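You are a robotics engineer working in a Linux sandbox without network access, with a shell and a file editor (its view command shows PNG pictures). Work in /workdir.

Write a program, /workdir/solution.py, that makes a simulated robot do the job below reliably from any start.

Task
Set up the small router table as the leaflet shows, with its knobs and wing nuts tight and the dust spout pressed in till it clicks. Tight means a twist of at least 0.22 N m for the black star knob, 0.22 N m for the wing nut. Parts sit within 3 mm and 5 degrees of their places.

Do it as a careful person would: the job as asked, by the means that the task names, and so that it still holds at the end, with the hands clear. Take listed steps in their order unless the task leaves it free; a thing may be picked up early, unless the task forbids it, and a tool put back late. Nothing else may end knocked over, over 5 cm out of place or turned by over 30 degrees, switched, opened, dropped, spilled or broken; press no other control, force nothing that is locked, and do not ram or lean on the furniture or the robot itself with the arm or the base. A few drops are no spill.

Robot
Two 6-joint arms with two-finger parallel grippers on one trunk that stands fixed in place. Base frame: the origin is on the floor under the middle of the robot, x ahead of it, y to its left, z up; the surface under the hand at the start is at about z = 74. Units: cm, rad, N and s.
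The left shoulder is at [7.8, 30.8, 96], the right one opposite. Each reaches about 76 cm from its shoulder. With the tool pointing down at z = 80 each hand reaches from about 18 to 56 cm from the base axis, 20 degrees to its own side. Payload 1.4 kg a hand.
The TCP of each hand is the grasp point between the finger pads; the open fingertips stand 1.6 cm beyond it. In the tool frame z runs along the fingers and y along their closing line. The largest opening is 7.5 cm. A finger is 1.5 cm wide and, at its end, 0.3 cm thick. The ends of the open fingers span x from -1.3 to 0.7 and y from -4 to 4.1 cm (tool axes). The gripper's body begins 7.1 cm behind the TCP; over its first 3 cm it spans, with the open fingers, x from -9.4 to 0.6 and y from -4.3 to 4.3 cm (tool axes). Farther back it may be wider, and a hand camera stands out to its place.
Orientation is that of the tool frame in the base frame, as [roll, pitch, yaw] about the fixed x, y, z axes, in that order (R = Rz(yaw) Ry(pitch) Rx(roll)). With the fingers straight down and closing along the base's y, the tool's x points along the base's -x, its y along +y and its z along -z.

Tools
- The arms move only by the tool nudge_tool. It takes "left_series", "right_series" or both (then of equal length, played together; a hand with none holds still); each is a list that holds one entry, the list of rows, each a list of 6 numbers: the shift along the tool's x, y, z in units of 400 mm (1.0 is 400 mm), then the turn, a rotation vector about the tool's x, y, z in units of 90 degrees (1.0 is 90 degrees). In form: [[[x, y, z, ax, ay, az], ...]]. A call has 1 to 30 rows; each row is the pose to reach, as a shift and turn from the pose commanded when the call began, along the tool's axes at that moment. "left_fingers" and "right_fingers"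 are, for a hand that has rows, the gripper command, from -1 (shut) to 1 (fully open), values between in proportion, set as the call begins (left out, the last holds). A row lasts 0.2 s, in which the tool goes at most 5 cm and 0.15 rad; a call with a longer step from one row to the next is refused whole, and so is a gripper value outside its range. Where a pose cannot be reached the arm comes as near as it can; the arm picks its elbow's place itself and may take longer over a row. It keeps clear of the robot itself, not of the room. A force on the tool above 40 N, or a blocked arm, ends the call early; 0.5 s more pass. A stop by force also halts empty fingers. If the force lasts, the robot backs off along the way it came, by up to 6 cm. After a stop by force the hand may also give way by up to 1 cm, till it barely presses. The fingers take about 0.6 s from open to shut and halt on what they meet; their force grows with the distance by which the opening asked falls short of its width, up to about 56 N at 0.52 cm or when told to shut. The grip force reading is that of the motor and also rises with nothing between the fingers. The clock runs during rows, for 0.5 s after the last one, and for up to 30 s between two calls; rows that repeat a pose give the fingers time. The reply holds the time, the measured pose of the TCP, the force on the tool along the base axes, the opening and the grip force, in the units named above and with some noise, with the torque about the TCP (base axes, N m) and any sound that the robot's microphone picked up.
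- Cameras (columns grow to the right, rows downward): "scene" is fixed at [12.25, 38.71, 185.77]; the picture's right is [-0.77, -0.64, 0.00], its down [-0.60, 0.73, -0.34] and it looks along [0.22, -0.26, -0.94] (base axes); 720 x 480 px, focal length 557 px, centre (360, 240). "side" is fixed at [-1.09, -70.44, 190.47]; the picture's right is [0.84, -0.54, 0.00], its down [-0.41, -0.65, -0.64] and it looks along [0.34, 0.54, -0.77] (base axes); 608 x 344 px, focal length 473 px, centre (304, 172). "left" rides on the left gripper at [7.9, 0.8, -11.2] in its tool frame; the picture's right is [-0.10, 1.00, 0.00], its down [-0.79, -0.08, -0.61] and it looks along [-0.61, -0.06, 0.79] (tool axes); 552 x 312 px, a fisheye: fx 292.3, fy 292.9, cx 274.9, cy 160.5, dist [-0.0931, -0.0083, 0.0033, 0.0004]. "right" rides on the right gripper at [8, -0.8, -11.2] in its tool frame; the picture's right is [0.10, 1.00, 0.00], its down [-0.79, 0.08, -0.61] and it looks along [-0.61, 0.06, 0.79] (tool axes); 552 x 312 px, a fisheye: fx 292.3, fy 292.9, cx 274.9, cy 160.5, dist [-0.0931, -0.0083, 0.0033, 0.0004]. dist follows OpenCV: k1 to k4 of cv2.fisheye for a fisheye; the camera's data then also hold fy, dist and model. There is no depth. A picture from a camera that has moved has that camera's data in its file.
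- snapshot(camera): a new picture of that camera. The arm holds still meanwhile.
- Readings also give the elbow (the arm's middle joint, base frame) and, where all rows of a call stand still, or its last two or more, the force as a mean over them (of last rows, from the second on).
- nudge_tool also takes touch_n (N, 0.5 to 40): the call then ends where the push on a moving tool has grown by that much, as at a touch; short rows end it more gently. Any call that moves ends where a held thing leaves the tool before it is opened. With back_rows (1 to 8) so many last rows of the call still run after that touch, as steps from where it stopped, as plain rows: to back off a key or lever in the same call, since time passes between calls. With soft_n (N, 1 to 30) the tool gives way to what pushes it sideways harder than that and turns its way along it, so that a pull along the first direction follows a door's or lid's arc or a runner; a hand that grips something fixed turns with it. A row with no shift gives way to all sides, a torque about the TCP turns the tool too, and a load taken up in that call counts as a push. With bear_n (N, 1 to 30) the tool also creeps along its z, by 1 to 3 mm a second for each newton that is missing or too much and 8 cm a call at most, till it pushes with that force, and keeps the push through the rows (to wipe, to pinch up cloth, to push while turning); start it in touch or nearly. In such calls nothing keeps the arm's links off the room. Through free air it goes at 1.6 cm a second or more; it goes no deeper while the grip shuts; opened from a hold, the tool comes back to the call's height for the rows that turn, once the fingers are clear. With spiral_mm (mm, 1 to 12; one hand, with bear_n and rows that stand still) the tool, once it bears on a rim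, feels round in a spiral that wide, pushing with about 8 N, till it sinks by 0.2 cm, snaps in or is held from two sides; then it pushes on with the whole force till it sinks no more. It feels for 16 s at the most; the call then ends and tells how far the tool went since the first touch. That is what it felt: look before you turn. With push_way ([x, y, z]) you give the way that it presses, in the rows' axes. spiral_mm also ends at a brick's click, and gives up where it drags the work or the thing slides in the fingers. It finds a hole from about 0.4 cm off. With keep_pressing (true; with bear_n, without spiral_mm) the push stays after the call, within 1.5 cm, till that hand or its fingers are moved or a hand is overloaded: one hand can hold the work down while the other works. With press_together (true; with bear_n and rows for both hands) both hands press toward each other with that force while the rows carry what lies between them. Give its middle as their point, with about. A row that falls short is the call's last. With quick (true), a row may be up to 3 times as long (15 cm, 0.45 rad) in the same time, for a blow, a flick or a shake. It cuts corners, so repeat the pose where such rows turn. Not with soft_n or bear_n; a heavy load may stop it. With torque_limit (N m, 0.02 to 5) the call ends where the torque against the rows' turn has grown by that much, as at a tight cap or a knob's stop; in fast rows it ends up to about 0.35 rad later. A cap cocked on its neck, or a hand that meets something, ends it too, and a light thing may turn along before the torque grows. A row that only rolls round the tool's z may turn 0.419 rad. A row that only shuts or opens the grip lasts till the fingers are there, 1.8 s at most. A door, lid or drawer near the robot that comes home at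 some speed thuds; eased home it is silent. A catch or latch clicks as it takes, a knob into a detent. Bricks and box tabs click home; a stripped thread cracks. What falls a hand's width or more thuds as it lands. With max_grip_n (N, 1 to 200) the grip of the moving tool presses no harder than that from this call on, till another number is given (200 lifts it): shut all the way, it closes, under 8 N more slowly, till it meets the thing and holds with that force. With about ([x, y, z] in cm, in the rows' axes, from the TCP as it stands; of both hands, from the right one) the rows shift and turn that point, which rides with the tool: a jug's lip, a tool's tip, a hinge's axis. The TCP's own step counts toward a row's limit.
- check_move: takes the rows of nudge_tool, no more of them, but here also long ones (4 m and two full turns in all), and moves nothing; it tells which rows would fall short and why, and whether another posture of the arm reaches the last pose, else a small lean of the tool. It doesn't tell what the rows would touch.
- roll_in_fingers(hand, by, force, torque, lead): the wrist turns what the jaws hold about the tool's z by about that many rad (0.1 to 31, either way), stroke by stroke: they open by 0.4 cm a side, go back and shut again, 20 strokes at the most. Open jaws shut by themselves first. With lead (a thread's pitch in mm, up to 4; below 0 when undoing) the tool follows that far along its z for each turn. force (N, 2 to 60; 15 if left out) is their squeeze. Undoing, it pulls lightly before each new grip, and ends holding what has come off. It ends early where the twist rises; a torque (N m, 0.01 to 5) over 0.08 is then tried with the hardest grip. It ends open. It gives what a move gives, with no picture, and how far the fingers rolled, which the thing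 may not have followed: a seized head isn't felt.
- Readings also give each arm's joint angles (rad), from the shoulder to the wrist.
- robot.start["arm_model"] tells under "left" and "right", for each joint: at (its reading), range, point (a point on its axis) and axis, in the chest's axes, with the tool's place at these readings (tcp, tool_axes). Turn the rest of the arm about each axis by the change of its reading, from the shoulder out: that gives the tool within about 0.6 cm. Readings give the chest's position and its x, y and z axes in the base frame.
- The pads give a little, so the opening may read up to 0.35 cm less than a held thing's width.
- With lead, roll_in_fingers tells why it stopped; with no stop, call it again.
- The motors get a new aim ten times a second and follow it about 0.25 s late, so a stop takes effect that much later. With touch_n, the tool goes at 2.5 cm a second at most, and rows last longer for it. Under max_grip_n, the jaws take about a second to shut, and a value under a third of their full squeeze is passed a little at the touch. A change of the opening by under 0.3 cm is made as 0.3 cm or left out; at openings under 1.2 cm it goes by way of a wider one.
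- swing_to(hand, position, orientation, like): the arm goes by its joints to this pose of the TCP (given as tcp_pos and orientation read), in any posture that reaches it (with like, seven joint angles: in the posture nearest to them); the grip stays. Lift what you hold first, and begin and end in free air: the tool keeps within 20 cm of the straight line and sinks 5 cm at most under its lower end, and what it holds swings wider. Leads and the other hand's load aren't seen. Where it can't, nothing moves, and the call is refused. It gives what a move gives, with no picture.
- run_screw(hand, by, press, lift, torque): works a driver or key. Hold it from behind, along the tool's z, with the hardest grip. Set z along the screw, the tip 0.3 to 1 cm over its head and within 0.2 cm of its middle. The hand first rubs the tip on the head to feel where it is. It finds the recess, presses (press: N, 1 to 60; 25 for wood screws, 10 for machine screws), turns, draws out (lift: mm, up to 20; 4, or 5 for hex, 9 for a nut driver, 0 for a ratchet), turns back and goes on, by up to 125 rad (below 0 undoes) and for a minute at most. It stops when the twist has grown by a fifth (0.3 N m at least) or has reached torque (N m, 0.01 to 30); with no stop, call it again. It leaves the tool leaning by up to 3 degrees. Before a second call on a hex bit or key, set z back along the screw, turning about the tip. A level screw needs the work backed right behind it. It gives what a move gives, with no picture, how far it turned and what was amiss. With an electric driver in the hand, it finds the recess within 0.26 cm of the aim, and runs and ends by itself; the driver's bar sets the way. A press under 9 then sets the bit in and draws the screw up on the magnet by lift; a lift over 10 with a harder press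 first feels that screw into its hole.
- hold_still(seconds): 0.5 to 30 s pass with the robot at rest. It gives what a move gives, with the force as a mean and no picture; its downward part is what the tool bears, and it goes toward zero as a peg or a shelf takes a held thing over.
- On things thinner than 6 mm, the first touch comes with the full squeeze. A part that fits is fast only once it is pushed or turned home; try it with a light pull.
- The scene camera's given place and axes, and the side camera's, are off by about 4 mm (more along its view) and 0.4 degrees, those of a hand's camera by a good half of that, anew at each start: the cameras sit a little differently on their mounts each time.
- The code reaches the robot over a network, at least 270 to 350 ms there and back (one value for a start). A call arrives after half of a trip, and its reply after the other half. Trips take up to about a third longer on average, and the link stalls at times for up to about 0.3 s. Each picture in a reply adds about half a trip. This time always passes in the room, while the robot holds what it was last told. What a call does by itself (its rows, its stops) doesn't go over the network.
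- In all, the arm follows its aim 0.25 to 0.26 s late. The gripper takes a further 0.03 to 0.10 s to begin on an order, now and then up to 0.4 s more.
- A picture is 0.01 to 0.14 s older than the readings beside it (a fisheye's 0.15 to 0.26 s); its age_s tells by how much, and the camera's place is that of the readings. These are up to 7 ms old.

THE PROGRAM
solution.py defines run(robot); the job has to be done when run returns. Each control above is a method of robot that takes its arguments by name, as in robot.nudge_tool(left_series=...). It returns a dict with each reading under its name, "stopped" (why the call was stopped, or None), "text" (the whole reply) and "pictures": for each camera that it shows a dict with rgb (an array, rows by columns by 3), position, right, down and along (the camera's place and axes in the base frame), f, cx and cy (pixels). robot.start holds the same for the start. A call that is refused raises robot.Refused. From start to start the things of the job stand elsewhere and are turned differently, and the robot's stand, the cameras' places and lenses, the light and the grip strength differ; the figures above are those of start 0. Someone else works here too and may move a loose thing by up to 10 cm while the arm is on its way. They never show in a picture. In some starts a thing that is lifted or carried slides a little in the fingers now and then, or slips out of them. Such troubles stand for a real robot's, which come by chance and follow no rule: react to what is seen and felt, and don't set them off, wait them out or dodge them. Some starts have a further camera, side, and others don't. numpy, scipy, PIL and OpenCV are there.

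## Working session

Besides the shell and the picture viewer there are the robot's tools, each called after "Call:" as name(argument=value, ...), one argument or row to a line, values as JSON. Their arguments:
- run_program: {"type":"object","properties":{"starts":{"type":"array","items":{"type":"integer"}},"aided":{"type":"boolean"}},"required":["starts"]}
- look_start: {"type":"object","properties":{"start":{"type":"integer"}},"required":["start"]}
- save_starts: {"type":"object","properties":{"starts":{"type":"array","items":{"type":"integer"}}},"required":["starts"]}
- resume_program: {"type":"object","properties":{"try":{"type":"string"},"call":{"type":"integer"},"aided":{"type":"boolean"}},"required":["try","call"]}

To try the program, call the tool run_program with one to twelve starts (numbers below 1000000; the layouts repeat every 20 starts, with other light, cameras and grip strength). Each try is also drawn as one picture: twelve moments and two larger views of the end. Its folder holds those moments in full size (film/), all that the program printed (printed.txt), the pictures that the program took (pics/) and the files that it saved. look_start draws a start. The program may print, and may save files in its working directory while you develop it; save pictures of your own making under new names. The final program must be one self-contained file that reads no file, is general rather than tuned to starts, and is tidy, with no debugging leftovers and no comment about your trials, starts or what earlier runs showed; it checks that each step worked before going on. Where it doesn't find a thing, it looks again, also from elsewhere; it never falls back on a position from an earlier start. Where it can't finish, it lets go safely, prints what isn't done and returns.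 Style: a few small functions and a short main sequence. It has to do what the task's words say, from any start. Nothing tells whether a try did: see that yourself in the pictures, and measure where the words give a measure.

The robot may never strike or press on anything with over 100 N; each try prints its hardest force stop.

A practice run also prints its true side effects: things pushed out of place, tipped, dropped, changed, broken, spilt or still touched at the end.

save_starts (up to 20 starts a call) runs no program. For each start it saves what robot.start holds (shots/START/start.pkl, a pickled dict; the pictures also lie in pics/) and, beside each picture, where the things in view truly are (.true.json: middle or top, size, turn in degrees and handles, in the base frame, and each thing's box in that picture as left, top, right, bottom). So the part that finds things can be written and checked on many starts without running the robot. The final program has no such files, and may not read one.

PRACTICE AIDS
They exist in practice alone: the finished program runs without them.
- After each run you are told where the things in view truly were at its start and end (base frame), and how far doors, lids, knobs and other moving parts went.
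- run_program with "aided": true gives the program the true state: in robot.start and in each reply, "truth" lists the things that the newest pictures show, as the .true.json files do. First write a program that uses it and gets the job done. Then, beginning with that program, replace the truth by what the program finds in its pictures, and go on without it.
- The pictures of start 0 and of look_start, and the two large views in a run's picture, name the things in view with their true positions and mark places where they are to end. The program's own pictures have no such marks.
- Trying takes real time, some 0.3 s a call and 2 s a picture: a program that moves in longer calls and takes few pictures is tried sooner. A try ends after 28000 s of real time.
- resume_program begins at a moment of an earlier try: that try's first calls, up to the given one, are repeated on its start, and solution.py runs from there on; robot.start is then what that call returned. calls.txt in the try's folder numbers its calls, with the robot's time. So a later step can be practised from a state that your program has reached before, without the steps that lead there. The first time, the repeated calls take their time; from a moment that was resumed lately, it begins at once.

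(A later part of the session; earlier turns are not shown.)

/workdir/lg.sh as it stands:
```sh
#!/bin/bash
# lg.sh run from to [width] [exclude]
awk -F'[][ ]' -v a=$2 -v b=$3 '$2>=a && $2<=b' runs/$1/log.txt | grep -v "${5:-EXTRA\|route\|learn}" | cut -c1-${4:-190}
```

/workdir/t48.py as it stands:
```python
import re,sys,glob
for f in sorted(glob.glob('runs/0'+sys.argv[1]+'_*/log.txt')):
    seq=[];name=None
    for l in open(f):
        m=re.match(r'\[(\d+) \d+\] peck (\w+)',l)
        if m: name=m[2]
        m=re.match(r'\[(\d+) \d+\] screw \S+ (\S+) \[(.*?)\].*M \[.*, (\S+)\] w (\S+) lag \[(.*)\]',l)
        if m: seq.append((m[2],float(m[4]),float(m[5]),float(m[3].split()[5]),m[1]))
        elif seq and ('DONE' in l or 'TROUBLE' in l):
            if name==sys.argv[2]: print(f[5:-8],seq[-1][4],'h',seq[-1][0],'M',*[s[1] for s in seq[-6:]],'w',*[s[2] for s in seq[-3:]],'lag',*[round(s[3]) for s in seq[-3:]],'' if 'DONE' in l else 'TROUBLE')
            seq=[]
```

Call:
run_program(
  starts=[21,25,36,34,28,31,26,22,39,23,33,32],
  aided=true,
)

```text
start 21: the program ran to its end; ended at 906 s after 390 calls; force stops 0; side effects: none; picture: runs/033_start21/film.png
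truly, at the start (base frame, cm): small router table middle [40.1, 22.8, 79.6], turned -84.0 degrees; router fence middle [48.1, 49.9, 76.4], turned -4.0 degrees; orange bit guard middle [37.5, -5.2, 75.3], turned 0.0 degrees; red stop block middle [36.1, -15.1, 75.8], turned 18.0 degrees; wooden riser middle [34.2, 70.9, 74.6], turned 80.0 degrees; yellow featherboard middle [44.8, 60.7, 74.6], turned 8.0 degrees; thick white washer middle [56.2, 4.7, 74.4], turned -142.0 degrees; thick white washer middle [27.7, -11.3, 74.4], turned -96.0 degrees; black dust spout middle [58.3, 73.1, 75.9], turned -10.0 degrees; black star knob middle [42.7, -19.2, 75.3], turned -57.0 degrees; wing nut middle [44.9, -5.2, 74.7], turned 139.0 degrees; black star knob middle [30.9, -23.3, 75.3], turned -96.0 degrees; wing nut middle [64.8, -8.4, 74.7], turned 108.0 degrees
truly, at the end (base frame, cm): small router table middle [39.8, 22.9, 79.6], turned -85.0 degrees; router fence middle [48.1, 49.9, 76.4], turned -4.0 degrees; orange bit guard middle [37.5, -5.2, 75.3], turned 0.0 degrees; red stop block middle [36.1, -15.1, 75.8], turned 18.0 degrees; wooden riser middle [32.2, 22.2, 82.8], turned -85.0 degrees; yellow featherboard middle [33.4, 22.4, 84.0], turned -85.0 degrees; thick white washer middle [56.2, 4.7, 74.4], turned -142.0 degrees; thick white washer middle [27.7, -11.3, 74.4], turned -96.0 degrees; black dust spout middle [58.3, 73.1, 75.9], turned -10.0 degrees; black star knob middle [42.7, -19.2, 75.3], turned -57.0 degrees; wing nut middle [32.6, 18.8, 85.7], turned 107.0 degrees; black star knob middle [30.9, -23.3, 75.3], turned -96.0 degrees; wing nut middle [64.8, -8.4, 74.7], turned 108.0 degrees

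start 25: the program ran to its end; ended at 1407 s after 424 calls; force stops 0; side effects: none; picture: runs/033_start25/film.png
truly, at the start (base frame, cm): small router table middle [46.9, 14.6, 79.6], turned -91.0 degrees; router fence middle [52.7, 44.1, 76.4], turned 16.0 degrees; orange bit guard middle [49.0, -24.0, 75.3], turned 162.0 degrees; red stop block middle [64.0, -16.7, 75.4], turned -139.0 degrees; wooden riser middle [40.0, 66.8, 74.6], turned 121.0 degrees; yellow featherboard middle [50.6, 60.9, 74.6], turned 76.0 degrees; thick white washer middle [36.7, -21.1, 74.4], turned -146.0 degrees; thick white washer middle [43.2, -11.3, 74.4], turned 144.0 degrees; black dust spout middle [66.4, 59.8, 75.9], turned -80.0 degrees; black star knob middle [37.6, -7.9, 75.3], turned 1.0 degrees; wing nut middle [30.4, 8.1, 74.7], turned 87.0 degrees; black star knob middle [61.0, -27.3, 75.3], turned -76.0 degrees; wing nut middle [72.1, -11.5, 74.7], turned -131.0 degrees
truly, at the end (base frame, cm): small router table middle [46.8, 14.7, 79.6], turned -92.0 degrees; router fence middle [52.7, 44.1, 76.4], turned 16.0 degrees; orange bit guard middle [49.0, -24.0, 75.3], turned 162.0 degrees; red stop block middle [64.0, -16.7, 75.4], turned -139.0 degrees; wooden riser middle [39.1, 14.9, 82.8], turned -92.0 degrees; yellow featherboard middle [40.3, 14.9, 84.0], turned -92.0 degrees; thick white washer middle [36.7, -21.1, 74.4], turned -146.0 degrees; thick white washer middle [43.2, -11.3, 74.4], turned 144.0 degrees; black dust spout middle [66.4, 59.8, 75.9], turned -80.0 degrees; black star knob middle [37.6, -7.9, 75.3], turned 1.0 degrees; wing nut middle [36.0, 0.7, 74.7], turned 68.0 degrees; black star knob middle [61.0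, -27.3, 75.3], turned -76.0 degrees; wing nut middle [39.0, 11.4, 85.7], turned 101.0 degrees

start 36: the program ran to its end; ended at 1265 s after 455 calls; force stops 0; side effects: none; picture: runs/033_start36/film.png
truly, at the start (base frame, cm): small router table middle [45.5, 22.3, 79.6], turned -91.0 degrees; router fence middle [44.5, 47.4, 76.4], turned 0.0 degrees; orange bit guard middle [28.2, 8.6, 75.3], turned -76.0 degrees; red stop block middle [60.9, -4.3, 75.8], turned -17.0 degrees; wooden riser middle [52.2, 67.7, 74.6], turned -102.0 degrees; yellow featherboard middle [34.6, 70.1, 74.6], turned 59.0 degrees; thick white washer middle [37.4, -5.7, 74.4], turned 82.0 degrees; thick white washer middle [28.2, -20.4, 74.4], turned -176.0 degrees; black dust spout middle [55.7, 57.3, 75.9], turned 82.0 degrees; black star knob middle [39.1, 1.2, 75.3], turned -70.0 degrees; wing nut middle [31.5, -3.7, 74.7], turned -86.0 degrees; black star knob middle [49.6, -23.1, 75.3], turned -179.0 degrees; wing nut middle [71.4, -13.0, 74.7], turned 136.0 degrees
truly, at the end (base frame, cm): small router table middle [45.3, 22.3, 79.6], turned -91.0 degrees; router fence middle [44.5, 47.4, 76.4], turned 0.0 degrees; orange bit guard middle [28.2, 8.6, 75.3], turned -76.0 degrees; red stop block middle [60.9, -4.3, 75.8], turned -17.0 degrees; wooden riser middle [37.7, 22.3, 82.8], turned -91.0 degrees; yellow featherboard middle [38.9, 22.3, 84.0], turned -91.0 degrees; thick white washer middle [37.4, -5.7, 74.4], turned 82.0 degrees; thick white washer middle [28.2, -20.4, 74.4], turned -176.0 degrees; black dust spout middle [55.7, 57.3, 75.9], turned 82.0 degrees; black star knob middle [39.1, 1.2, 75.3], turned -70.0 degrees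; wing nut middle [37.7, 18.9, 85.7], turned -122.0 degrees; black star knob middle [49.6, -23.1, 75.3], turned -179.0 degrees; wing nut middle [37.8, 25.9, 85.7], turned 84.0 degrees

start 34: the program ran to its end; ended at 404 s after 147 calls; force stops 0; side effects: none; picture: runs/033_start34/film.png
truly, at the start (base frame, cm): small router table middle [48.9, 28.3, 79.6], turned -82.0 degrees; router fence middle [48.9, 53.5, 76.4], turned -6.0 degrees; orange bit guard middle [69.4, -4.6, 75.3], turned -147.0 degrees; red stop block middle [42.5, -4.7, 75.8], turned 66.0 degrees; wooden riser middle [38.7, 78.6, 74.6], turned -146.0 degrees; yellow featherboard middle [52.0, 68.8, 74.6], turned 29.0 degrees; thick white washer middle [49.9, -16.7, 74.4], turned -61.0 degrees; thick white washer middle [45.1, -17.6, 74.4], turned -155.0 degrees; black dust spout middle [72.3, 58.6, 75.9], turned -11.0 degrees; black star knob middle [35.5, -8.6, 75.3], turned 145.0 degrees; wing nut middle [53.1, -11.0, 74.7], turned -103.0 degrees; black star knob middle [48.7, 2.7, 75.3], turned -102.0 degrees; wing nut middle [71.2, -14.0, 74.7], turned -46.0 degrees
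truly, at the end (base frame, cm): small router table middle [45.3, 29.7, 79.6], turned -89.0 degrees; router fence middle [50.6, 29.9, 84.6], turned -89.0 degrees; orange bit guard middle [69.4, -4.6, 75.3], turned -147.0 degrees; red stop block middle [42.5, -4.7, 75.8], turned 66.0 degrees; wooden riser middle [38.7, 78.6, 74.6], turned -146.0 degrees; yellow featherboard middle [52.0, 68.8, 74.6], turned 29.0 degrees; thick white washer middle [49.9, -16.7, 74.4], turned -61.0 degrees; thick white washer middle [45.1, -17.6, 74.4], turned -155.0 degrees; black dust spout middle [50.5, 29.8, 87.2], turned -104.0 degrees; black star knob middle [35.5, -8.6, 75.3], turned 145.0 degrees; wing nut middle [53.1, -11.0, 74.7], turned -103.0 degrees; black star knob middle [48.7, 2.7, 75.3], turned -102.0 degrees; wing nut middle [71.2, -14.0, 74.7], turned -46.0 degrees

start 28: the program ran to its end; ended at 522 s after 196 calls; force stops 0; side effects: none; picture: runs/033_start28/film.png
truly, at the start (base frame, cm): small router table middle [46.4, 17.2, 79.6], turned -91.0 degrees; router fence middle [50.3, 42.9, 76.4], turned 10.0 degrees; orange bit guard middle [42.3, -25.7, 75.3], turned -104.0 degrees; red stop block middle [49.8, -9.9, 75.8], turned 164.0 degrees; wooden riser middle [48.9, 68.5, 74.6], turned -89.0 degrees; yellow featherboard middle [76.0, 48.4, 74.6], turned -101.0 degrees; thick white washer middle [70.4, -24.5, 74.4], turned -54.0 degrees; thick white washer middle [71.0, -8.1, 74.4], turned -54.0 degrees; black dust spout middle [38.0, 56.1, 75.9], turned -58.0 degrees; black star knob middle [49.4, -3.0, 75.3], turned 179.0 degrees; wing nut middle [52.8, -22.4, 74.7], turned 178.0 degrees; black star knob middle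 [42.4, -7.3, 75.3], turned -129.0 degrees; wing nut middle [40.4, -14.4, 74.7], turned 137.0 degrees
truly, at the end (base frame, cm): small router table middle [43.4, 19.7, 79.6], turned -93.0 degrees; router fence middle [48.7, 19.4, 84.6], turned -93.0 degrees; orange bit guard middle [42.3, -25.7, 75.3], turned -104.0 degrees; red stop block middle [49.8, -9.9, 75.8], turned 164.0 degrees; wooden riser middle [48.9, 68.5, 74.6], turned -89.0 degrees; yellow featherboard middle [76.0, 48.4, 74.6], turned -101.0 degrees; thick white washer middle [51.1, 30.3, 83.8], turned -137.0 degrees; thick white washer middle [50.1, 8.4, 83.8], turned -117.0 degrees; black dust spout middle [38.0, 56.1, 75.9], turned -58.0 degrees; black star knob middle [49.4, -3.0, 75.3], turned 179.0 degrees; wing nut middle [52.8, -22.4, 74.7], turned 178.0 degrees; black star knob middle [42.4, -7.3, 75.3], turned -129.0 degrees; wing nut middle [40.4, -14.4, 74.7], turned 137.0 degrees

start 31: the program ran to its end; ended at 492 s after 175 calls; force stops 0; side effects: none; picture: runs/033_start31/film.png
truly, at the start (base frame, cm): small router table middle [44.8, 32.2, 79.6], turned -84.0 degrees; router fence middle [50.1, 58.3, 76.4], turned 7.0 degrees; orange bit guard middle [44.7, -3.2, 75.3], turned 122.0 degrees; red stop block middle [63.1, 9.5, 75.8], turned -171.0 degrees; wooden riser middle [36.2, 74.2, 74.6], turned 59.0 degrees; yellow featherboard middle [48.7, 77.5, 74.6], turned -56.0 degrees; thick white washer middle [44.6, -6.3, 74.4], turned -24.0 degrees; thick white washer middle [33.8, 8.5, 74.4], turned -107.0 degrees; black dust spout middle [72.4, 65.0, 75.9], turned -51.0 degrees; black star knob middle [47.3, 8.3, 75.3], turned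 99.0 degrees; wing nut middle [35.1, -4.0, 74.7], turned -42.0 degrees; black star knob middle [49.2, -12.9, 75.3], turned 91.0 degrees; wing nut middle [35.4, -14.9, 74.7], turned -23.0 degrees
truly, at the end (base frame, cm): small router table middle [44.8, 32.2, 79.6], turned -84.0 degrees; router fence middle [50.0, 32.7, 84.6], turned -84.0 degrees; orange bit guard middle [44.7, -3.2, 75.3], turned 122.0 degrees; red stop block middle [63.1, 9.5, 75.8], turned -171.0 degrees; wooden riser middle [36.2, 74.2, 74.6], turned 59.0 degrees; yellow featherboard middle [48.7, 77.5, 74.6], turned -56.0 degrees; thick white washer middle [33.8, 8.5, 74.4], turned -107.0 degrees; black dust spout middle [49.9, 32.7, 87.2], turned -16.0 degrees; black star knob middle [47.3, 8.3, 75.3], turned 99.0 degrees; wing nut middle [35.1, -4.0, 74.7], turned -42.0 degrees; black star knob middle [49.2, -12.9, 75.3], turned 91.0 degrees; wing nut middle [35.4, -14.9, 74.7], turned -23.0 degrees

start 26: the program ran to its end; ended at 345 s after 130 calls; force stops 0; side effects: none; picture: runs/033_start26/film.png
truly, at the start (base frame, cm): small router table middle [50.3, 14.7, 79.6], turned 91.0 degrees; router fence middle [48.2, 40.6, 76.4], turned -174.0 degrees; orange bit guard middle [39.8, -34.1, 75.3], turned 66.0 degrees; red stop block middle [64.4, -18.9, 75.4], turned -38.0 degrees; wooden riser middle [44.6, 52.9, 74.6], turned 171.0 degrees; yellow featherboard middle [65.6, 58.3, 74.6], turned 130.0 degrees; thick white washer middle [34.4, -17.8, 74.4], turned -42.0 degrees; thick white washer middle [52.6, -32.5, 74.4], turned 151.0 degrees; black dust spout middle [72.5, 42.9, 75.9], turned 57.0 degrees; black star knob middle [42.3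, -23.1, 75.3], turned 125.0 degrees; wing nut middle [63.6, -7.5, 74.7], turned -82.0 degrees; black star knob middle [44.9, -10.8, 75.3], turned 164.0 degrees; wing nut middle [36.7, -6.5, 74.7], turned 13.0 degrees
truly, at the end (base frame, cm): small router table middle [50.3, 14.7, 79.6], turned 91.0 degrees; router fence middle [44.9, 14.7, 84.6], turned 91.0 degrees; orange bit guard middle [39.8, -34.1, 75.3], turned 66.0 degrees; red stop block middle [64.4, -18.9, 75.4], turned -38.0 degrees; wooden riser middle [44.6, 52.9, 74.6], turned 171.0 degrees; yellow featherboard middle [65.6, 58.3, 74.6], turned 130.0 degrees; thick white washer middle [34.4, -17.8, 74.4], turned -42.0 degrees; thick white washer middle [52.6, -32.5, 74.4], turned 151.0 degrees; black dust spout middle [45.0, 14.7, 87.2], turned 127.0 degrees; black star knob middle [42.3, -23.1, 75.3], turned 125.0 degrees; wing nut middle [63.6, -7.5, 74.7], turned -82.0 degrees; black star knob middle [44.9, -10.8, 75.3], turned 164.0 degrees; wing nut middle [36.7, -6.5, 74.7], turned 13.0 degrees; green hose plug middle [35.5, 79.4, 74.7], turned 90.0 degrees

start 22: the program ran to its end; ended at 539 s after 202 calls; force stops 0; side effects: none; picture: runs/033_start22/film.png
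truly, at the start (base frame, cm): small router table middle [35.3, 16.8, 79.6], turned -92.0 degrees; router fence middle [37.6, 41.8, 76.4], turned 1.0 degrees; orange bit guard middle [53.3, -17.9, 76.1], turned -151.0 degrees; red stop block middle [29.1, -7.9, 75.8], turned -37.0 degrees; wooden riser middle [37.4, 71.4, 74.6], turned -172.0 degrees; yellow featherboard middle [48.4, 62.0, 74.6], turned -158.0 degrees; thick white washer middle [51.4, 10.4, 74.4], turned -52.0 degrees; thick white washer middle [22.3, -4.4, 74.4], turned -9.0 degrees; black dust spout middle [61.8, 56.2, 75.9], turned 148.0 degrees; black star knob middle [37.0, -11.2, 75.3], turned -117.0 degrees; wing nut middle [51.4, -29.5, 74.7], turned -52.0 degrees; black star knob middle [32.0, -19.6, 75.3], turned 45.0 degrees; wing nut middle [25.6, -18.3, 74.7], turned 177.0 degrees
truly, at the end (base frame, cm): small router table middle [31.1, 16.2, 79.6], turned -90.0 degrees; router fence middle [36.3, 16.2, 84.6], turned -90.0 degrees; orange bit guard middle [53.3, -17.9, 76.1], turned -151.0 degrees; red stop block middle [29.1, -7.9, 75.8], turned -37.0 degrees; wooden riser middle [37.4, 71.4, 74.6], turned -172.0 degrees; yellow featherboard middle [48.4, 62.0, 74.6], turned -158.0 degrees; thick white washer middle [38.4, 27.2, 83.8], turned -48.0 degrees; thick white washer middle [38.2, 5.2, 83.8], turned -36.0 degrees; black dust spout middle [61.8, 56.2, 75.9], turned 148.0 degrees; black star knob middle [37.0, -11.2, 75.3], turned -117.0 degrees; wing nut middle [51.4, -29.5, 74.7], turned -52.0 degrees; black star knob middle [32.0, -19.6, 75.3], turned 45.0 degrees; wing nut middle [25.6, -18.3, 74.7], turned 177.0 degrees; green hose plug middle [25.5, 84.4, 74.7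], turned 90.0 degrees

start 39: the program ran to its end; ended at 713 s after 263 calls; force stops 0; side effects: none; picture: runs/033_start39/film.png
truly, at the start (base frame, cm): small router table middle [49.7, 26.0, 79.6], turned -93.0 degrees; router fence middle [65.2, 56.0, 76.4], turned 177.0 degrees; orange bit guard middle [65.8, -2.5, 75.3], turned -162.0 degrees; red stop block middle [54.8, -21.8, 75.8], turned 53.0 degrees; wooden riser middle [33.0, 33.5, 74.6], turned 104.0 degrees; yellow featherboard middle [40.3, 59.5, 74.6], turned -109.0 degrees; thick white washer middle [73.8, -9.8, 74.4], turned 7.0 degrees; thick white washer middle [32.4, -23.8, 74.4], turned 42.0 degrees; black dust spout middle [50.2, 71.4, 75.9], turned -153.0 degrees; black star knob middle [40.5, -2.0, 75.3], turned 1.0 degrees; wing nut middle [35.5, 4.2, 74.7], turned 157.0 degrees; black star knob middle [49.3, -11.0, 75.3], turned 176.0 degrees; wing nut middle [66.2, -9.5, 74.7], turned -168.0 degrees
truly, at the end (base frame, cm): small router table middle [44.5, 24.7, 79.6], turned -103.0 degrees; router fence middle [49.7, 23.4, 84.6], turned -103.0 degrees; orange bit guard middle [65.8, -2.5, 75.3], turned -162.0 degrees; red stop block middle [54.8, -21.8, 75.8], turned 53.0 degrees; wooden riser middle [48.1, 53.5, 74.6], turned 23.0 degrees; yellow featherboard middle [40.3, 59.5, 74.6], turned -109.0 degrees; thick white washer middle [54.0, 33.8, 83.8], turned -64.0 degrees; thick white washer middle [49.0, 12.3, 83.8], turned -137.0 degrees; black dust spout middle [50.2, 71.4, 75.9], turned -153.0 degrees; black star knob middle [40.5, -2.0, 75.3], turned 1.0 degrees; wing nut middle [35.5, 4.2, 74.7], turned 157.0 degrees; black star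 knob middle [49.3, -11.0, 75.3], turned 176.0 degrees; wing nut middle [66.2, -9.5, 74.7], turned -168.0 degrees

start 23: the program ran to its end; ended at 761 s after 292 calls; force stops 0; side effects: none; picture: runs/033_start23/film.png
truly, at the start (base frame, cm): small router table middle [48.6, 16.2, 79.6], turned -87.0 degrees; router fence middle [48.8, 40.9, 76.4], turned 2.0 degrees; orange bit guard middle [48.4, -14.7, 75.3], turned 61.0 degrees; red stop block middle [60.9, -26.9, 75.8], turned 64.0 degrees; wooden riser middle [38.2, 69.0, 74.6], turned 130.0 degrees; yellow featherboard middle [57.3, 54.0, 74.6], turned -85.0 degrees; thick white washer middle [40.6, -16.1, 74.4], turned -98.0 degrees; thick white washer middle [35.6, -6.0, 74.4], turned 91.0 degrees; black dust spout middle [39.8, 50.4, 75.9], turned -20.0 degrees; black star knob middle [45.0, -6.4, 75.3], turned -84.0 degrees; wing nut middle [32.8, -0.5, 74.7], turned 109.0 degrees; black star knob middle [45.8, -26.5, 75.3], turned -122.0 degrees; wing nut middle [37.3, -26.1, 74.7], turned -76.0 degrees
truly, at the end (base frame, cm): small router table middle [42.6, 25.9, 79.6], turned -90.0 degrees; router fence middle [48.0, 25.9, 84.6], turned -90.0 degrees; orange bit guard middle [48.4, -14.7, 75.3], turned 61.0 degrees; red stop block middle [60.9, -26.9, 75.8], turned 64.0 degrees; wooden riser middle [38.2, 69.0, 74.6], turned 130.0 degrees; yellow featherboard middle [57.3, 54.0, 74.6], turned -85.0 degrees; thick white washer middle [40.6, -16.1, 74.4], turned -98.0 degrees; thick white washer middle [49.9, 14.9, 83.8], turned -82.0 degrees; black dust spout middle [39.8, 50.4, 75.9], turned -20.0 degrees; black star knob middle [49.8, 15.0, 85.5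], turned -94.0 degrees; wing nut middle [32.8, -0.5, 74.7], turned 109.0 degrees; black star knob middle [45.8, -26.5, 75.3], turned -122.0 degrees; wing nut middle [37.3, -26.1, 74.7], turned -76.0 degrees

start 33: the program ran to its end; ended at 1370 s after 494 calls; force stops 0; side effects: none; picture: runs/033_start33/film.png
truly, at the start (base frame, cm): small router table middle [55.0, 26.7, 79.6], turned -95.0 degrees; router fence middle [63.8, 60.4, 76.4], turned 90.0 degrees; orange bit guard middle [44.4, -10.7, 75.3], turned -128.0 degrees; red stop block middle [45.1, 1.6, 75.8], turned -111.0 degrees; wooden riser middle [49.4, 71.3, 74.6], turned -6.0 degrees; yellow featherboard middle [47.0, 55.1, 74.6], turned 78.0 degrees; thick white washer middle [48.1, -4.4, 74.4], turned -146.0 degrees; thick white washer middle [47.2, -19.4, 74.4], turned 118.0 degrees; black dust spout middle [38.4, 50.3, 75.9], turned -11.0 degrees; black star knob middle [38.3, 21.9, 75.3], turned 29.0 degrees; wing nut middle [54.4, -16.6, 74.7], turned -95.0 degrees; black star knob middle [53.1, 3.9, 75.3], turned 48.0 degrees; wing nut middle [57.9, -10.2, 74.7], turned -126.0 degrees
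truly, at the end (base frame, cm): small router table middle [55.0, 26.8, 79.6], turned -95.0 degrees; router fence middle [63.8, 60.4, 76.4], turned 90.0 degrees; orange bit guard middle [44.4, -10.7, 75.3], turned -128.0 degrees; red stop block middle [45.1, 1.6, 75.8], turned -111.0 degrees; wooden riser middle [47.4, 27.5, 82.8], turned -95.0 degrees; yellow featherboard middle [48.6, 27.3, 84.0], turned -95.0 degrees; thick white washer middle [48.1, -4.4, 74.4], turned -146.0 degrees; thick white washer middle [47.2, -19.4, 74.4], turned 118.0 degrees; black dust spout middle [38.4, 50.3, 75.9], turned -11.0 degrees; black star knob middle [38.3, 21.9, 75.3], turned 29.0 degrees; wing nut middle [47.7, 30.9, 85.7], turned 81.0 degrees; black star knob middle [53.1, 3.9, 75.3], turned 48.0 degrees; wing nut middle [47.1, 23.9, 85.7], turned -83.0 degrees

start 32: the program ran to its end; ended at 1231 s after 453 calls; force stops 0; side effects: none; picture: runs/033_start32/film.png
truly, at the start (base frame, cm): small router table middle [42.4, 28.5, 79.6], turned -83.0 degrees; router fence middle [42.2, 57.0, 76.4], turned -7.0 degrees; orange bit guard middle [43.3, -8.2, 75.3], turned -101.0 degrees; red stop block middle [55.1, -12.3, 75.8], turned -21.0 degrees; wooden riser middle [31.3, 75.6, 74.6], turned 70.0 degrees; yellow featherboard middle [40.5, 74.5, 74.6], turned -89.0 degrees; thick white washer middle [37.8, -5.6, 74.4], turned -158.0 degrees; thick white washer middle [35.6, -13.1, 74.4], turned -17.0 degrees; black dust spout middle [51.3, 72.4, 75.9], turned 110.0 degrees; black star knob middle [41.7, 1.2, 75.3], turned -58.0 degrees; wing nut middle [33.4, 3.5, 74.7], turned -104.0 degrees; black star knob middle [27.7, -7.2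, 75.3], turned 116.0 degrees; wing nut middle [69.6, 3.4, 74.7], turned 116.0 degrees
truly, at the end (base frame, cm): small router table middle [42.2, 28.5, 79.6], turned -83.0 degrees; router fence middle [42.2, 57.0, 76.4], turned -7.0 degrees; orange bit guard middle [43.3, -8.2, 75.3], turned -101.0 degrees; red stop block middle [32.6, 1.3, 75.8], turned -135.0 degrees; wooden riser middle [34.7, 27.4, 82.8], turned -83.0 degrees; yellow featherboard middle [35.9, 27.7, 84.0], turned -82.0 degrees; thick white washer middle [37.8, -5.6, 74.4], turned -158.0 degrees; thick white washer middle [35.6, -13.1, 74.4], turned -17.0 degrees; black dust spout middle [51.3, 72.4, 75.9], turned 110.0 degrees; black star knob middle [41.7, 1.2, 75.3], turned -58.0 degrees; wing nut middle [35.2, 24.0, 85.7], turned 106.0 degrees; black star knob middle [32.3, -11.3, 75.8], turned 87.0 degrees; wing nut middle [34.3, 31.0, 85.7], turned 106.0 degrees
```

```bash
cd /workdir; python3 t48.py 33 nut; python3 t48.py 33 knob; for s in 21 25 36 34 28 31 26 22 39 23 33 32; do echo "== $s"; grep "TROUBLE\|HALT\|END\|STOP\|dragged\|left on\|drag \|GAVE\|hauled" runs/033_start$s/log.txt | cut -c1-170; done
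```

```text
033_start21 355 h 0.43 M 0.1 0.05 0.09 0.08 0.08 0.1 w 1.33 1.33 1.33 lag 9 13 14 TROUBLE
033_start21 383 h 0.17 M 0.11 0.08 0.09 0.17 0.28 0.4 w 1.33 1.33 1.33 lag 22 35 52 
033_start25 300 h 0.17 M 0.07 0.11 0.09 0.15 0.26 0.39 w 1.32 1.32 1.34 lag 14 32 43 
033_start32 260 h 0.17 M 0.05 0.06 0.11 0.17 0.24 0.41 w 1.32 1.32 1.32 lag 20 25 47 
033_start32 446 h 0.17 M 0.1 0.12 0.05 0.09 0.18 0.44 w 1.32 1.32 1.32 lag 12 23 43 
033_start33 296 h 0.17 M 0.04 0.07 0.07 0.12 0.25 0.39 w 1.33 1.33 1.33 lag 18 29 47 
033_start33 488 h 0.09 M 0.11 0.08 0.12 0.29 0.29 0.43 w 1.33 1.36 1.39 lag 33 33 41 
033_start36 219 h 3.27 M 0.11 0.07 0.06 0.07 w 1.32 1.33 1.33 lag 10 13 11 TROUBLE
033_start36 293 h 0.06 M 0.08 0.08 0.1 0.19 0.28 0.43 w 1.33 1.33 1.34 lag 20 31 49 
033_start36 448 h 0.13 M 0.09 0.11 0.06 0.1 0.24 0.4 w 1.33 1.33 1.34 lag 17 33 46 
033_start23 254 h 1.19 M 0.05 0.08 0.07 0.11 0.06 0.08 w 3.49 3.52 3.52 lag 12 22 10 TROUBLE
033_start23 285 h 0.66 M 0.06 0.06 0.09 0.14 0.24 0.46 w 3.52 3.52 3.52 lag 8 21 46 
== 21
[177 342] TROUBLE the featherboard does not go in
[197 401] left on featherboard 0.31 [-0.6  -0.27 12.12 -0.03 -0.14 -0.28] TRUE [ -4.55 470.77 -94.  ] tilt 0 yaw -119.0
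[355 828] TROUBLE injected
[366 859] left on nut 0.75 [  0.78  -0.19   5.18   0.48  -0.34 108.51] TRUE [0.46 0.56 0.  ] tilt 0 yaw -72.0
[390 906] END real 953 cpu 76
== 25
[109 268] TROUBLE the nut is not where it was
[128 327] TROUBLE the fingers missed the nut
[139 366] drag nut left [-1.17 -5.88  0.  ] hold 0.2 cost 11.2 1.0 [] lean 34.0
[139 366] drag nut right [-0. -6.  0.] hold None cost 3.6 2.7 [] lean 48.0
[149 418] TROUBLE there is no free way for the right arm
[161 469] drag nut right [-1.56 -7.85  0.  ] hold None cost 7.4 5.0 [] lean 52.0
[170 510] dragged [-1.56 -7.85  0.  ] [ 0.29 -8.03 -0.16]
[330 999] TROUBLE no nut is to be found
[366 1146] TROUBLE no nut is to be found
[400 1296] TROUBLE no nut is to be found
[424 1407] HALT time
[424 1407] END real 1512 cpu 295
== 36
[219 594] TROUBLE injected
[229 630] left on nut 0.51 [  0.2    0.41   4.14   0.96   0.01 161.88] TRUE [ 0.4  -0.35  3.  ] tilt 0 yaw 163.0
[302 828] drag nut right [-6.65 -4.44  0.  ] hold None cost 2.1 1.1 [] lean 52.0
[312 871] dragged [-6.65 -4.44  0.  ] [-6.76 -4.98  0.01]
[455 1264] END real 1371 cpu 80
== 34
[70 188] hauled [  2.23 -10.59  -0.34 -47.01 -10.45  -9.98] F [10.0, -7.3, -0.3] M [0.05, 0.48, 0.04] w 0.53 lag [ 31. -18.  41. 137. -86.  -7.]
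[78 207] drag spout left [-4.9   0.98  0.  ] hold 0.2 cost 6.1 1.9 [] lean 55.0
[85 247] STOP {'stopped': 'stopped in row 11 (left hand): the arm was blocked (hand on something outside); the commanded pose is now the measured one', 'stopped in row 11
[86 248] TROUBLE the left arm was stopped
[147 403] END real 476 cpu 68
== 28
[73 204] hauled [  8.39 -13.18   0.44 -53.07 -28.87  -9.37] F [9.2, -9.1, -1.7] M [0.07, 0.49, 0.1] w 0.54 lag [  35.  -21.   44.  149. -101.    1.]
[82 232] drag washer right [-6.65 -4.44  0.  ] hold None cost 4.1 2.5 [] lean 52.0
[92 272] dragged [-6.65 -4.44  0.  ] [-4.85 -4.87  0.42]
[196 521] END real 554 cpu 60
== 31
[86 219] drag spout left [-3.92  0.78  0.  ] hold 0.2 cost 14.7 2.7 [] lean 72.0
[93 258] STOP {'stopped': 'stopped in row 12 (left hand): the arm was blocked (hand on something outside); the commanded pose is now the measured one', 'stopped in row 12
[94 259] TROUBLE the left arm was stopped
[105 296] drag spout left [-8.  0.  0.] hold None cost 4.2 6.9 [] lean 72.0
[116 357] dragged [-8.  0.  0.] [-7.93  0.54 -0.05]
[175 491] END real 580 cpu 84
== 26
[70 190] drag spout left [-4.16 -2.78  0.  ] hold 0.2 cost 8.2 1.6 [] lean 58.0
[78 228] dragged [-4.16 -2.78  0.  ] [-1.38 -2.7   0.65]
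[130 344] END real 392 cpu 53
== 22
[113 310] hauled [  9.97   5.92   0.9   24.69 -42.45  10.55] F [10.6, 3.9, -1.1] M [0.0, -0.19, -0.02] w 0.5 lag [-45. -23.  12.  -7. 185.  -9.]
[123 337] hauled [ -1.52  -5.53   0.36 -17.28  10.73  -4.23] F [3.6, -11.2, 0.0] M [0.4, 0.36, 0.08] w 0.52 lag [ 34. -17.  40. 128. -91.  -3.]
[130 356] drag washer left [-1.56  7.85  0.  ] hold None cost 0.5 1.2 [] lean 14.0
[130 356] drag washer right [-3.06 -7.39  0.  ] hold 0.2 cost 3.1 8.5 [] lean 28.0
[139 391] dragged [-1.56  7.85  0.  ] [-0.79  7.51 -0.03]
[148 414] TROUBLE the left hand does not get where it should
[202 538] END real 575 cpu 69
== 39
[77 215] TROUBLE injected
[98 273] left on fence 0.23 [ 0.03 -0.16 -0.32 -0.37 -0.01 -0.39] TRUE [-53.43 230.75 -82.  ] tilt 0 yaw -87.0
[150 405] hauled [ 1.37  2.58  0.38  2.96 -2.71 10.48] F [12.6, 2.0, -1.2] M [0.01, 0.54, 0.02] w 0.53 lag [-21. -18.  45. 139.  52. -39.]
[206 553] drag washer right [-5.66 -5.66  0.  ] hold None cost 3.3 1.3 [] lean 58.0
[216 600] dragged [-5.66 -5.66  0.  ] [-6.03 -6.38  0.16]
[263 712] END real 752 cpu 91
== 23
[75 191] hauled [  6.95 -21.44  -2.73 -95.07 -21.51  -4.25] F [7.1, -10.2, -1.5] M [-0.11, 0.46, 0.07] w 0.54 lag [  44.  -29.   34.   98. -172.   13.]
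[85 216] hauled [ 12.48 -17.66  -2.51 -83.35 -38.23  -4.04] F [9.3, -9.8, -3.2] M [-0.24, 0.34, 0.12] w 0.7 lag [  46.  -47.   32.  113. -155.   30.]
[121 301] TROUBLE injected
[142 359] left on washer 0.12 [ 0.2  -0.34  9.01  0.07  0.03 -0.01] TRUE [ -92.5 -311.   -94. ] tilt 0 yaw -8.0
[254 673] TROUBLE injected
[265 706] left on knob 0.75 [ 0.01  0.74  0.28 -0.15  0.04 23.61] TRUE [0.5 1.  1. ] tilt 0 yaw 145.0
[292 760] END real 792 cpu 58
== 33
[117 307] drag nut left [-5.66  5.66  0.  ] hold None cost 4.1 3.0 [] lean 48.0
[117 307] drag nut right [-5.66  5.66  0.  ] hold None cost 3.1 1.7 [] lean 31.0
[126 345] dragged [-5.66  5.66  0.  ] [-1.32  4.66  0.12]
[155 432] TROUBLE the fingers missed the nut
[494 1369] END real 1532 cpu 121
== 32
[266 647] drag nut left [0.  2.6 0. ] hold None cost 11.7 8.8 [] lean 69.0
[266 647] drag nut right [-3.06 -7.39  0.  ] hold None cost 4.9 7.3 [] lean 65.0
[278 708] dragged [-3.06 -7.39  0.  ] [ 0.53 -1.72 -0.22]
[278 708] drag nut left [-2.55 -0.51  0.  ] hold None cost 11.6 9.9 [] lean 65.0
[278 708] drag nut right [-5.66 -5.66  0.  ] hold None cost 8.9 6.7 ['block'] lean 69.0
[302 782] drag nut left [-1.44  2.16  0.  ] hold None cost 11.7 6.7 [] lean 65.0
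[302 782] drag nut right [-5.66 -5.66  0.  ] hold None cost 2.9 4.9 [] lean 65.0
[315 851] dragged [-5.66 -5.66  0.  ] [-6.53 -6.02  0.02]
[453 1230] END real 1368 cpu 92
```

```bash
cd /workdir && ./lg.sh 033_start21 64 180 210 "EXTRA\|route\|learn\|follow" | cut -c1-215 | sed 's/ F \[.*lag \[[^]]*\]//' | cut -c1-170
```

```text
[64 174] DONE riser TRUE [0.38 0.03 0.  ] tilt 0 yaw 0.0
[64 174] STATE 1
[64 174] plan fence [48.07 50.75] 29 cost 1.5 left first 0.0 to goal 0.0 lean 11.0 10.0
[64 174] examine featherboard [44.77 61.56 74.61]
[67 187]    noted featherboard [44.74 61.58 74.58] 0.68 [0.87 0.68] [-0.59  8.84 -0.18] tilt 0.4/0 yaw 8.5/8.0
[67 187] plan featherboard [44.74 61.58] 126 cost 2.2 left first 0.0 to goal 0.6 lean 10.0 10.0
[69 196] part featherboard share 0.92 moved [ 1.25 -1.27  0.91 -0.11  0.13 -0.33] truth [0.68 7.58 0.72] tilt 0.3/0 yaw 8.2/8.0
[71 198] part featherboard share 0.9 moved [-0.66 -0.4  -0.34 -0.06  0.18 -0.03] truth [-0.07  7.19  0.24] tilt 0.2/0 yaw 8.1/8.0
[73 202] grip featherboard 5.51
[75 204] held featherboard share 0.89 moved [-0.31  0.57 -0.07  0.09  0.19  0.16] truth [-0.63  9.4   0.66] tilt 0.7/1 yaw 8.2/8.0 w 5.51
[75 204] STATE held
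[79 215] table left share 0.98 sd [0.25 0.38 0.4  2.96 3.49 2.71]
[79 215] held featherboard share 0.85 moved [-0.12 -0.05  0.3  -0.08 -0.08 -0.04] truth [ 0.12  7.57 -0.21] tilt 0.1/0 yaw -84.2/-84.0 w 5.51
[81 217] table left share 0.96 sd [0.27 0.41 0.45 2.95 3.39 2.85]
[81 217] held featherboard share 0.74 moved [-0.11  0.19  0.11 -0.08 -0.09 -0.11] truth [ 0.64  7.89 -0.95] tilt 0.3/0 yaw -84.2/-84.0 w 5.51
[85 223] peck featherboard 0 [-0.97  0.96 18.37  1.15  2.91  0.57] TRUE [-1.55  0.77 18.  ] tilt 0 yaw -1.0 [ 8. 15. 17. 22. 22.
[88 227] peck featherboard 1 [-1.63 -0.42 17.92  0.31 -0.75 -3.68] TRUE [-1.55 -0.23 18.  ] tilt 0 yaw -1.0 [ 8. 15. 17. 22. 
[91 231] peck featherboard 2 [-1.91 -0.14 18.25  1.76  3.49 -2.07] TRUE [-2.55 -0.23 18.  ] tilt 0 yaw -1.0 [ 8. 15. 17. 22.
[94 235] peck featherboard 3 [ 0.28 -0.27 17.61 -3.46 -5.45 -3.68] TRUE [-0.55  1.77 18.  ] tilt 0 yaw -1.0 [ 8. 15. 17. 21. 
[97 239] peck featherboard 4 [-0.92 -0.01 18.3  -1.15 -3.    1.27] TRUE [-0.55 -0.23 18.  ] tilt 0 yaw -1.0 [ 8. 15. 17. 24. 2
[99 241] table left share 0.99 sd [0.29 0.4  0.47 2.96 3.44 2.94]
[99 241] held featherboard share 0.82 moved [ 0.26 -0.26 -0.51  0.12  0.32  0.17] truth [ 1.54  8.7  -0.5 ] tilt 0.2/0 yaw -84.3/-85.0 w 5.51
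[101 243] table left share 0.98 sd [0.25 0.4  0.4  2.9  3.46 2.67]
[101 243] held featherboard share 0.84 moved [-0.05  0.1   0.11 -0.05 -0.1  -0.03] truth [0.65 8.3  0.04] tilt 0.1/0 yaw -84.0/-84.0 w 5.51
[105 248] peck featherboard 5 [-0.04  0.62 17.85  0.9  -5.92 12.41] TRUE [ 0.45  0.77 18.  ] tilt 0 yaw 0.0 [ 8. 15. 15. 23. 
[108 252] peck featherboard 6 [-0.21 -0.57 17.94  1.23  0.01 -2.14] TRUE [-0.55  0.77 18.  ] tilt 0 yaw 0.0 [ 8. 15. 15. 23. 22
[111 256] peck featherboard 7 [-0.97  0.24 17.92  1.71  1.28 -0.71] TRUE [-0.55  3.77 18.  ] tilt 0 yaw 0.0 [ 8. 15. 15. 22. 
[114 260] peck featherboard 8 [ 0.42 -0.1  18.22  1.55 -2.86 -1.73] TRUE [ 1.45  2.77 18.  ] tilt 0 yaw 0.0 [ 8. 15. 15. 23. 22
[117 264] peck featherboard 9 [-1.74  0.99 17.6   0.93  3.88  3.72] TRUE [-0.55  1.77 18.  ] tilt 0 yaw 0.0 [ 8. 15. 15. 22. 
[119 266] table left share 0.97 sd [0.29 0.41 0.48 2.94 3.48 3.  ]
[119 266] held featherboard share 0.84 moved [-0.13 -0.01  0.25  0.    0.08 -0.03] truth [1.13 8.17 0.31] tilt 0.6/0 yaw -84.2/-84.0 w 5.51
[121 268] table left share 0.96 sd [0.27 0.38 0.43 2.97 3.45 2.57]
[121 268] held featherboard share 0.84 moved [ 0.01 -0.02  0.02  0.01  0.02  0.  ] truth [0.3  6.74 0.68] tilt 0.2/0 yaw -84.3/-84.0 w 5.51
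[125 274] peck featherboard 10 [-0.09  0.22 17.84 -0.18 -2.81  1.04] TRUE [ 0.45 -0.23 18.  ] tilt 0 yaw 0.0 [ 8. 16. 15. 22. 
[128 278] peck featherboard 11 [-1.01  0.78 17.88  2.29  1.38 -1.44] TRUE [-0.55 -0.23 18.  ] tilt 0 yaw 0.0 [ 8. 16. 15. 21. 
[131 282] peck featherboard 12 [ 0.22  0.19 17.82  0.22 -6.33 -0.93] TRUE [-0.55 -1.23 18.  ] tilt 0 yaw 0.0 [ 8. 16. 15. 22. 2
[134 286] peck featherboard 13 [-0.54 -0.93 17.98  0.27  1.18  3.58] TRUE [-1.55 -1.23 18.  ] tilt 0 yaw 0.0 [ 8. 16. 15. 21.
[137 290] peck featherboard 14 [ 0.06 -0.37 18.16 -0.76 -2.94  0.11] TRUE [-1.55 -0.23 18.  ] tilt 0 yaw -1.0 [ 8. 16. 15. 22.
[139 292] table left share 0.99 sd [0.28 0.4  0.48 2.98 3.43 3.06]
[139 292] held featherboard share 0.76 moved [ 0.01 -0.15 -0.09  0.02  0.36  0.01] truth [ 0.8   8.35 -0.31] tilt 0.5/0 yaw -84.6/-85.0 w 5.51
[141 294] table left share 0.93 sd [0.29 0.43 0.47 3.02 3.5  3.07]
[141 294] held featherboard share 0.82 moved [-0.11  0.26  0.23 -0.12 -0.17 -0.18] truth [0.75 8.15 0.26] tilt 0.2/0 yaw -84.2/-85.0 w 5.51
[145 300] peck featherboard 15 [ 2.03 -0.05 18.13 -1.81 -6.82  0.02] TRUE [ 1.45  2.77 18.  ] tilt 0 yaw -1.0 [ 7. 16. 13. 20. 2
[148 304] peck featherboard 16 [ 0.52 -0.26 17.82 -0.39 -0.19  1.51] TRUE [ 1.45  2.77 18.  ] tilt 0 yaw 0.0 [ 7. 16. 13. 20. 22
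[151 308] peck featherboard 17 [ 0.25 -0.5  17.39 -4.04 -2.58  1.91] TRUE [ 1.45  1.77 17.  ] tilt 0 yaw 0.0 [ 7. 16. 13. 20. 
[154 312] peck featherboard 18 [ 1.42 -0.49 18.23 -0.19  0.11  0.44] TRUE [ 3.45 -0.23 18.  ] tilt 0 yaw 0.0 [ 7. 16. 13. 19. 22
[157 316] peck featherboard 19 [-0.64  0.28 17.89  0.41 -0.52  2.58] TRUE [ 0.45 -1.23 18.  ] tilt 0 yaw 0.0 [ 7. 16. 13. 20. 
[159 318] table left share 0.94 sd [0.35 0.43 0.57 3.32 3.48 2.99]
[159 318] held featherboard share 0.82 moved [-0.22 -0.22  0.27  0.11  0.2   0.23] truth [1.19 9.07 0.08] tilt 0.4/0 yaw -84.3/-85.0 w 5.51
[161 320] table left share 0.97 sd [0.27 0.41 0.44 2.9  3.38 2.86]
[161 320] held featherboard share 0.8 moved [ 0.04  0.14  0.04 -0.1  -0.   -0.18] truth [ 1.06  9.14 -0.03] tilt 0.3/0 yaw -84.0/-84.0 w 5.51
[165 325] peck featherboard 20 [ 1.95 -0.04 18.37  0.35 -8.86  1.77] TRUE [ 2.45 -1.23 18.  ] tilt 0 yaw 0.0 [ 7. 17. 13. 20. 2
[168 330] peck featherboard 21 [ 0.49 -0.87 17.96  3.04 -0.05 -1.  ] TRUE [-0.55 -1.23 18.  ] tilt 0 yaw 0.0 [ 7. 17. 13. 20.
[171 334] peck featherboard 22 [-2.    0.06 17.7   3.17  6.44  1.72] TRUE [-3.55 -0.23 18.  ] tilt 1 yaw 0.0 [ 9. 17. 13. 20. 
[174 338] peck featherboard 23 [ 1.18 -0.39 18.31 -0.89 -4.99 -1.98] TRUE [-0.55  1.77 18.  ] tilt 0 yaw 0.0 [ 8. 17. 13. 20. 
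[177 342] peck featherboard 24 [ 0.33 -0.77 17.97  0.54 -4.07  1.44] TRUE [-0.55  1.77 18.  ] tilt 0 yaw 0.0 [ 9. 17. 13. 23. 2
[177 342] TROUBLE the featherboard does not go in
[180 346] pull 0.776106766978927
```

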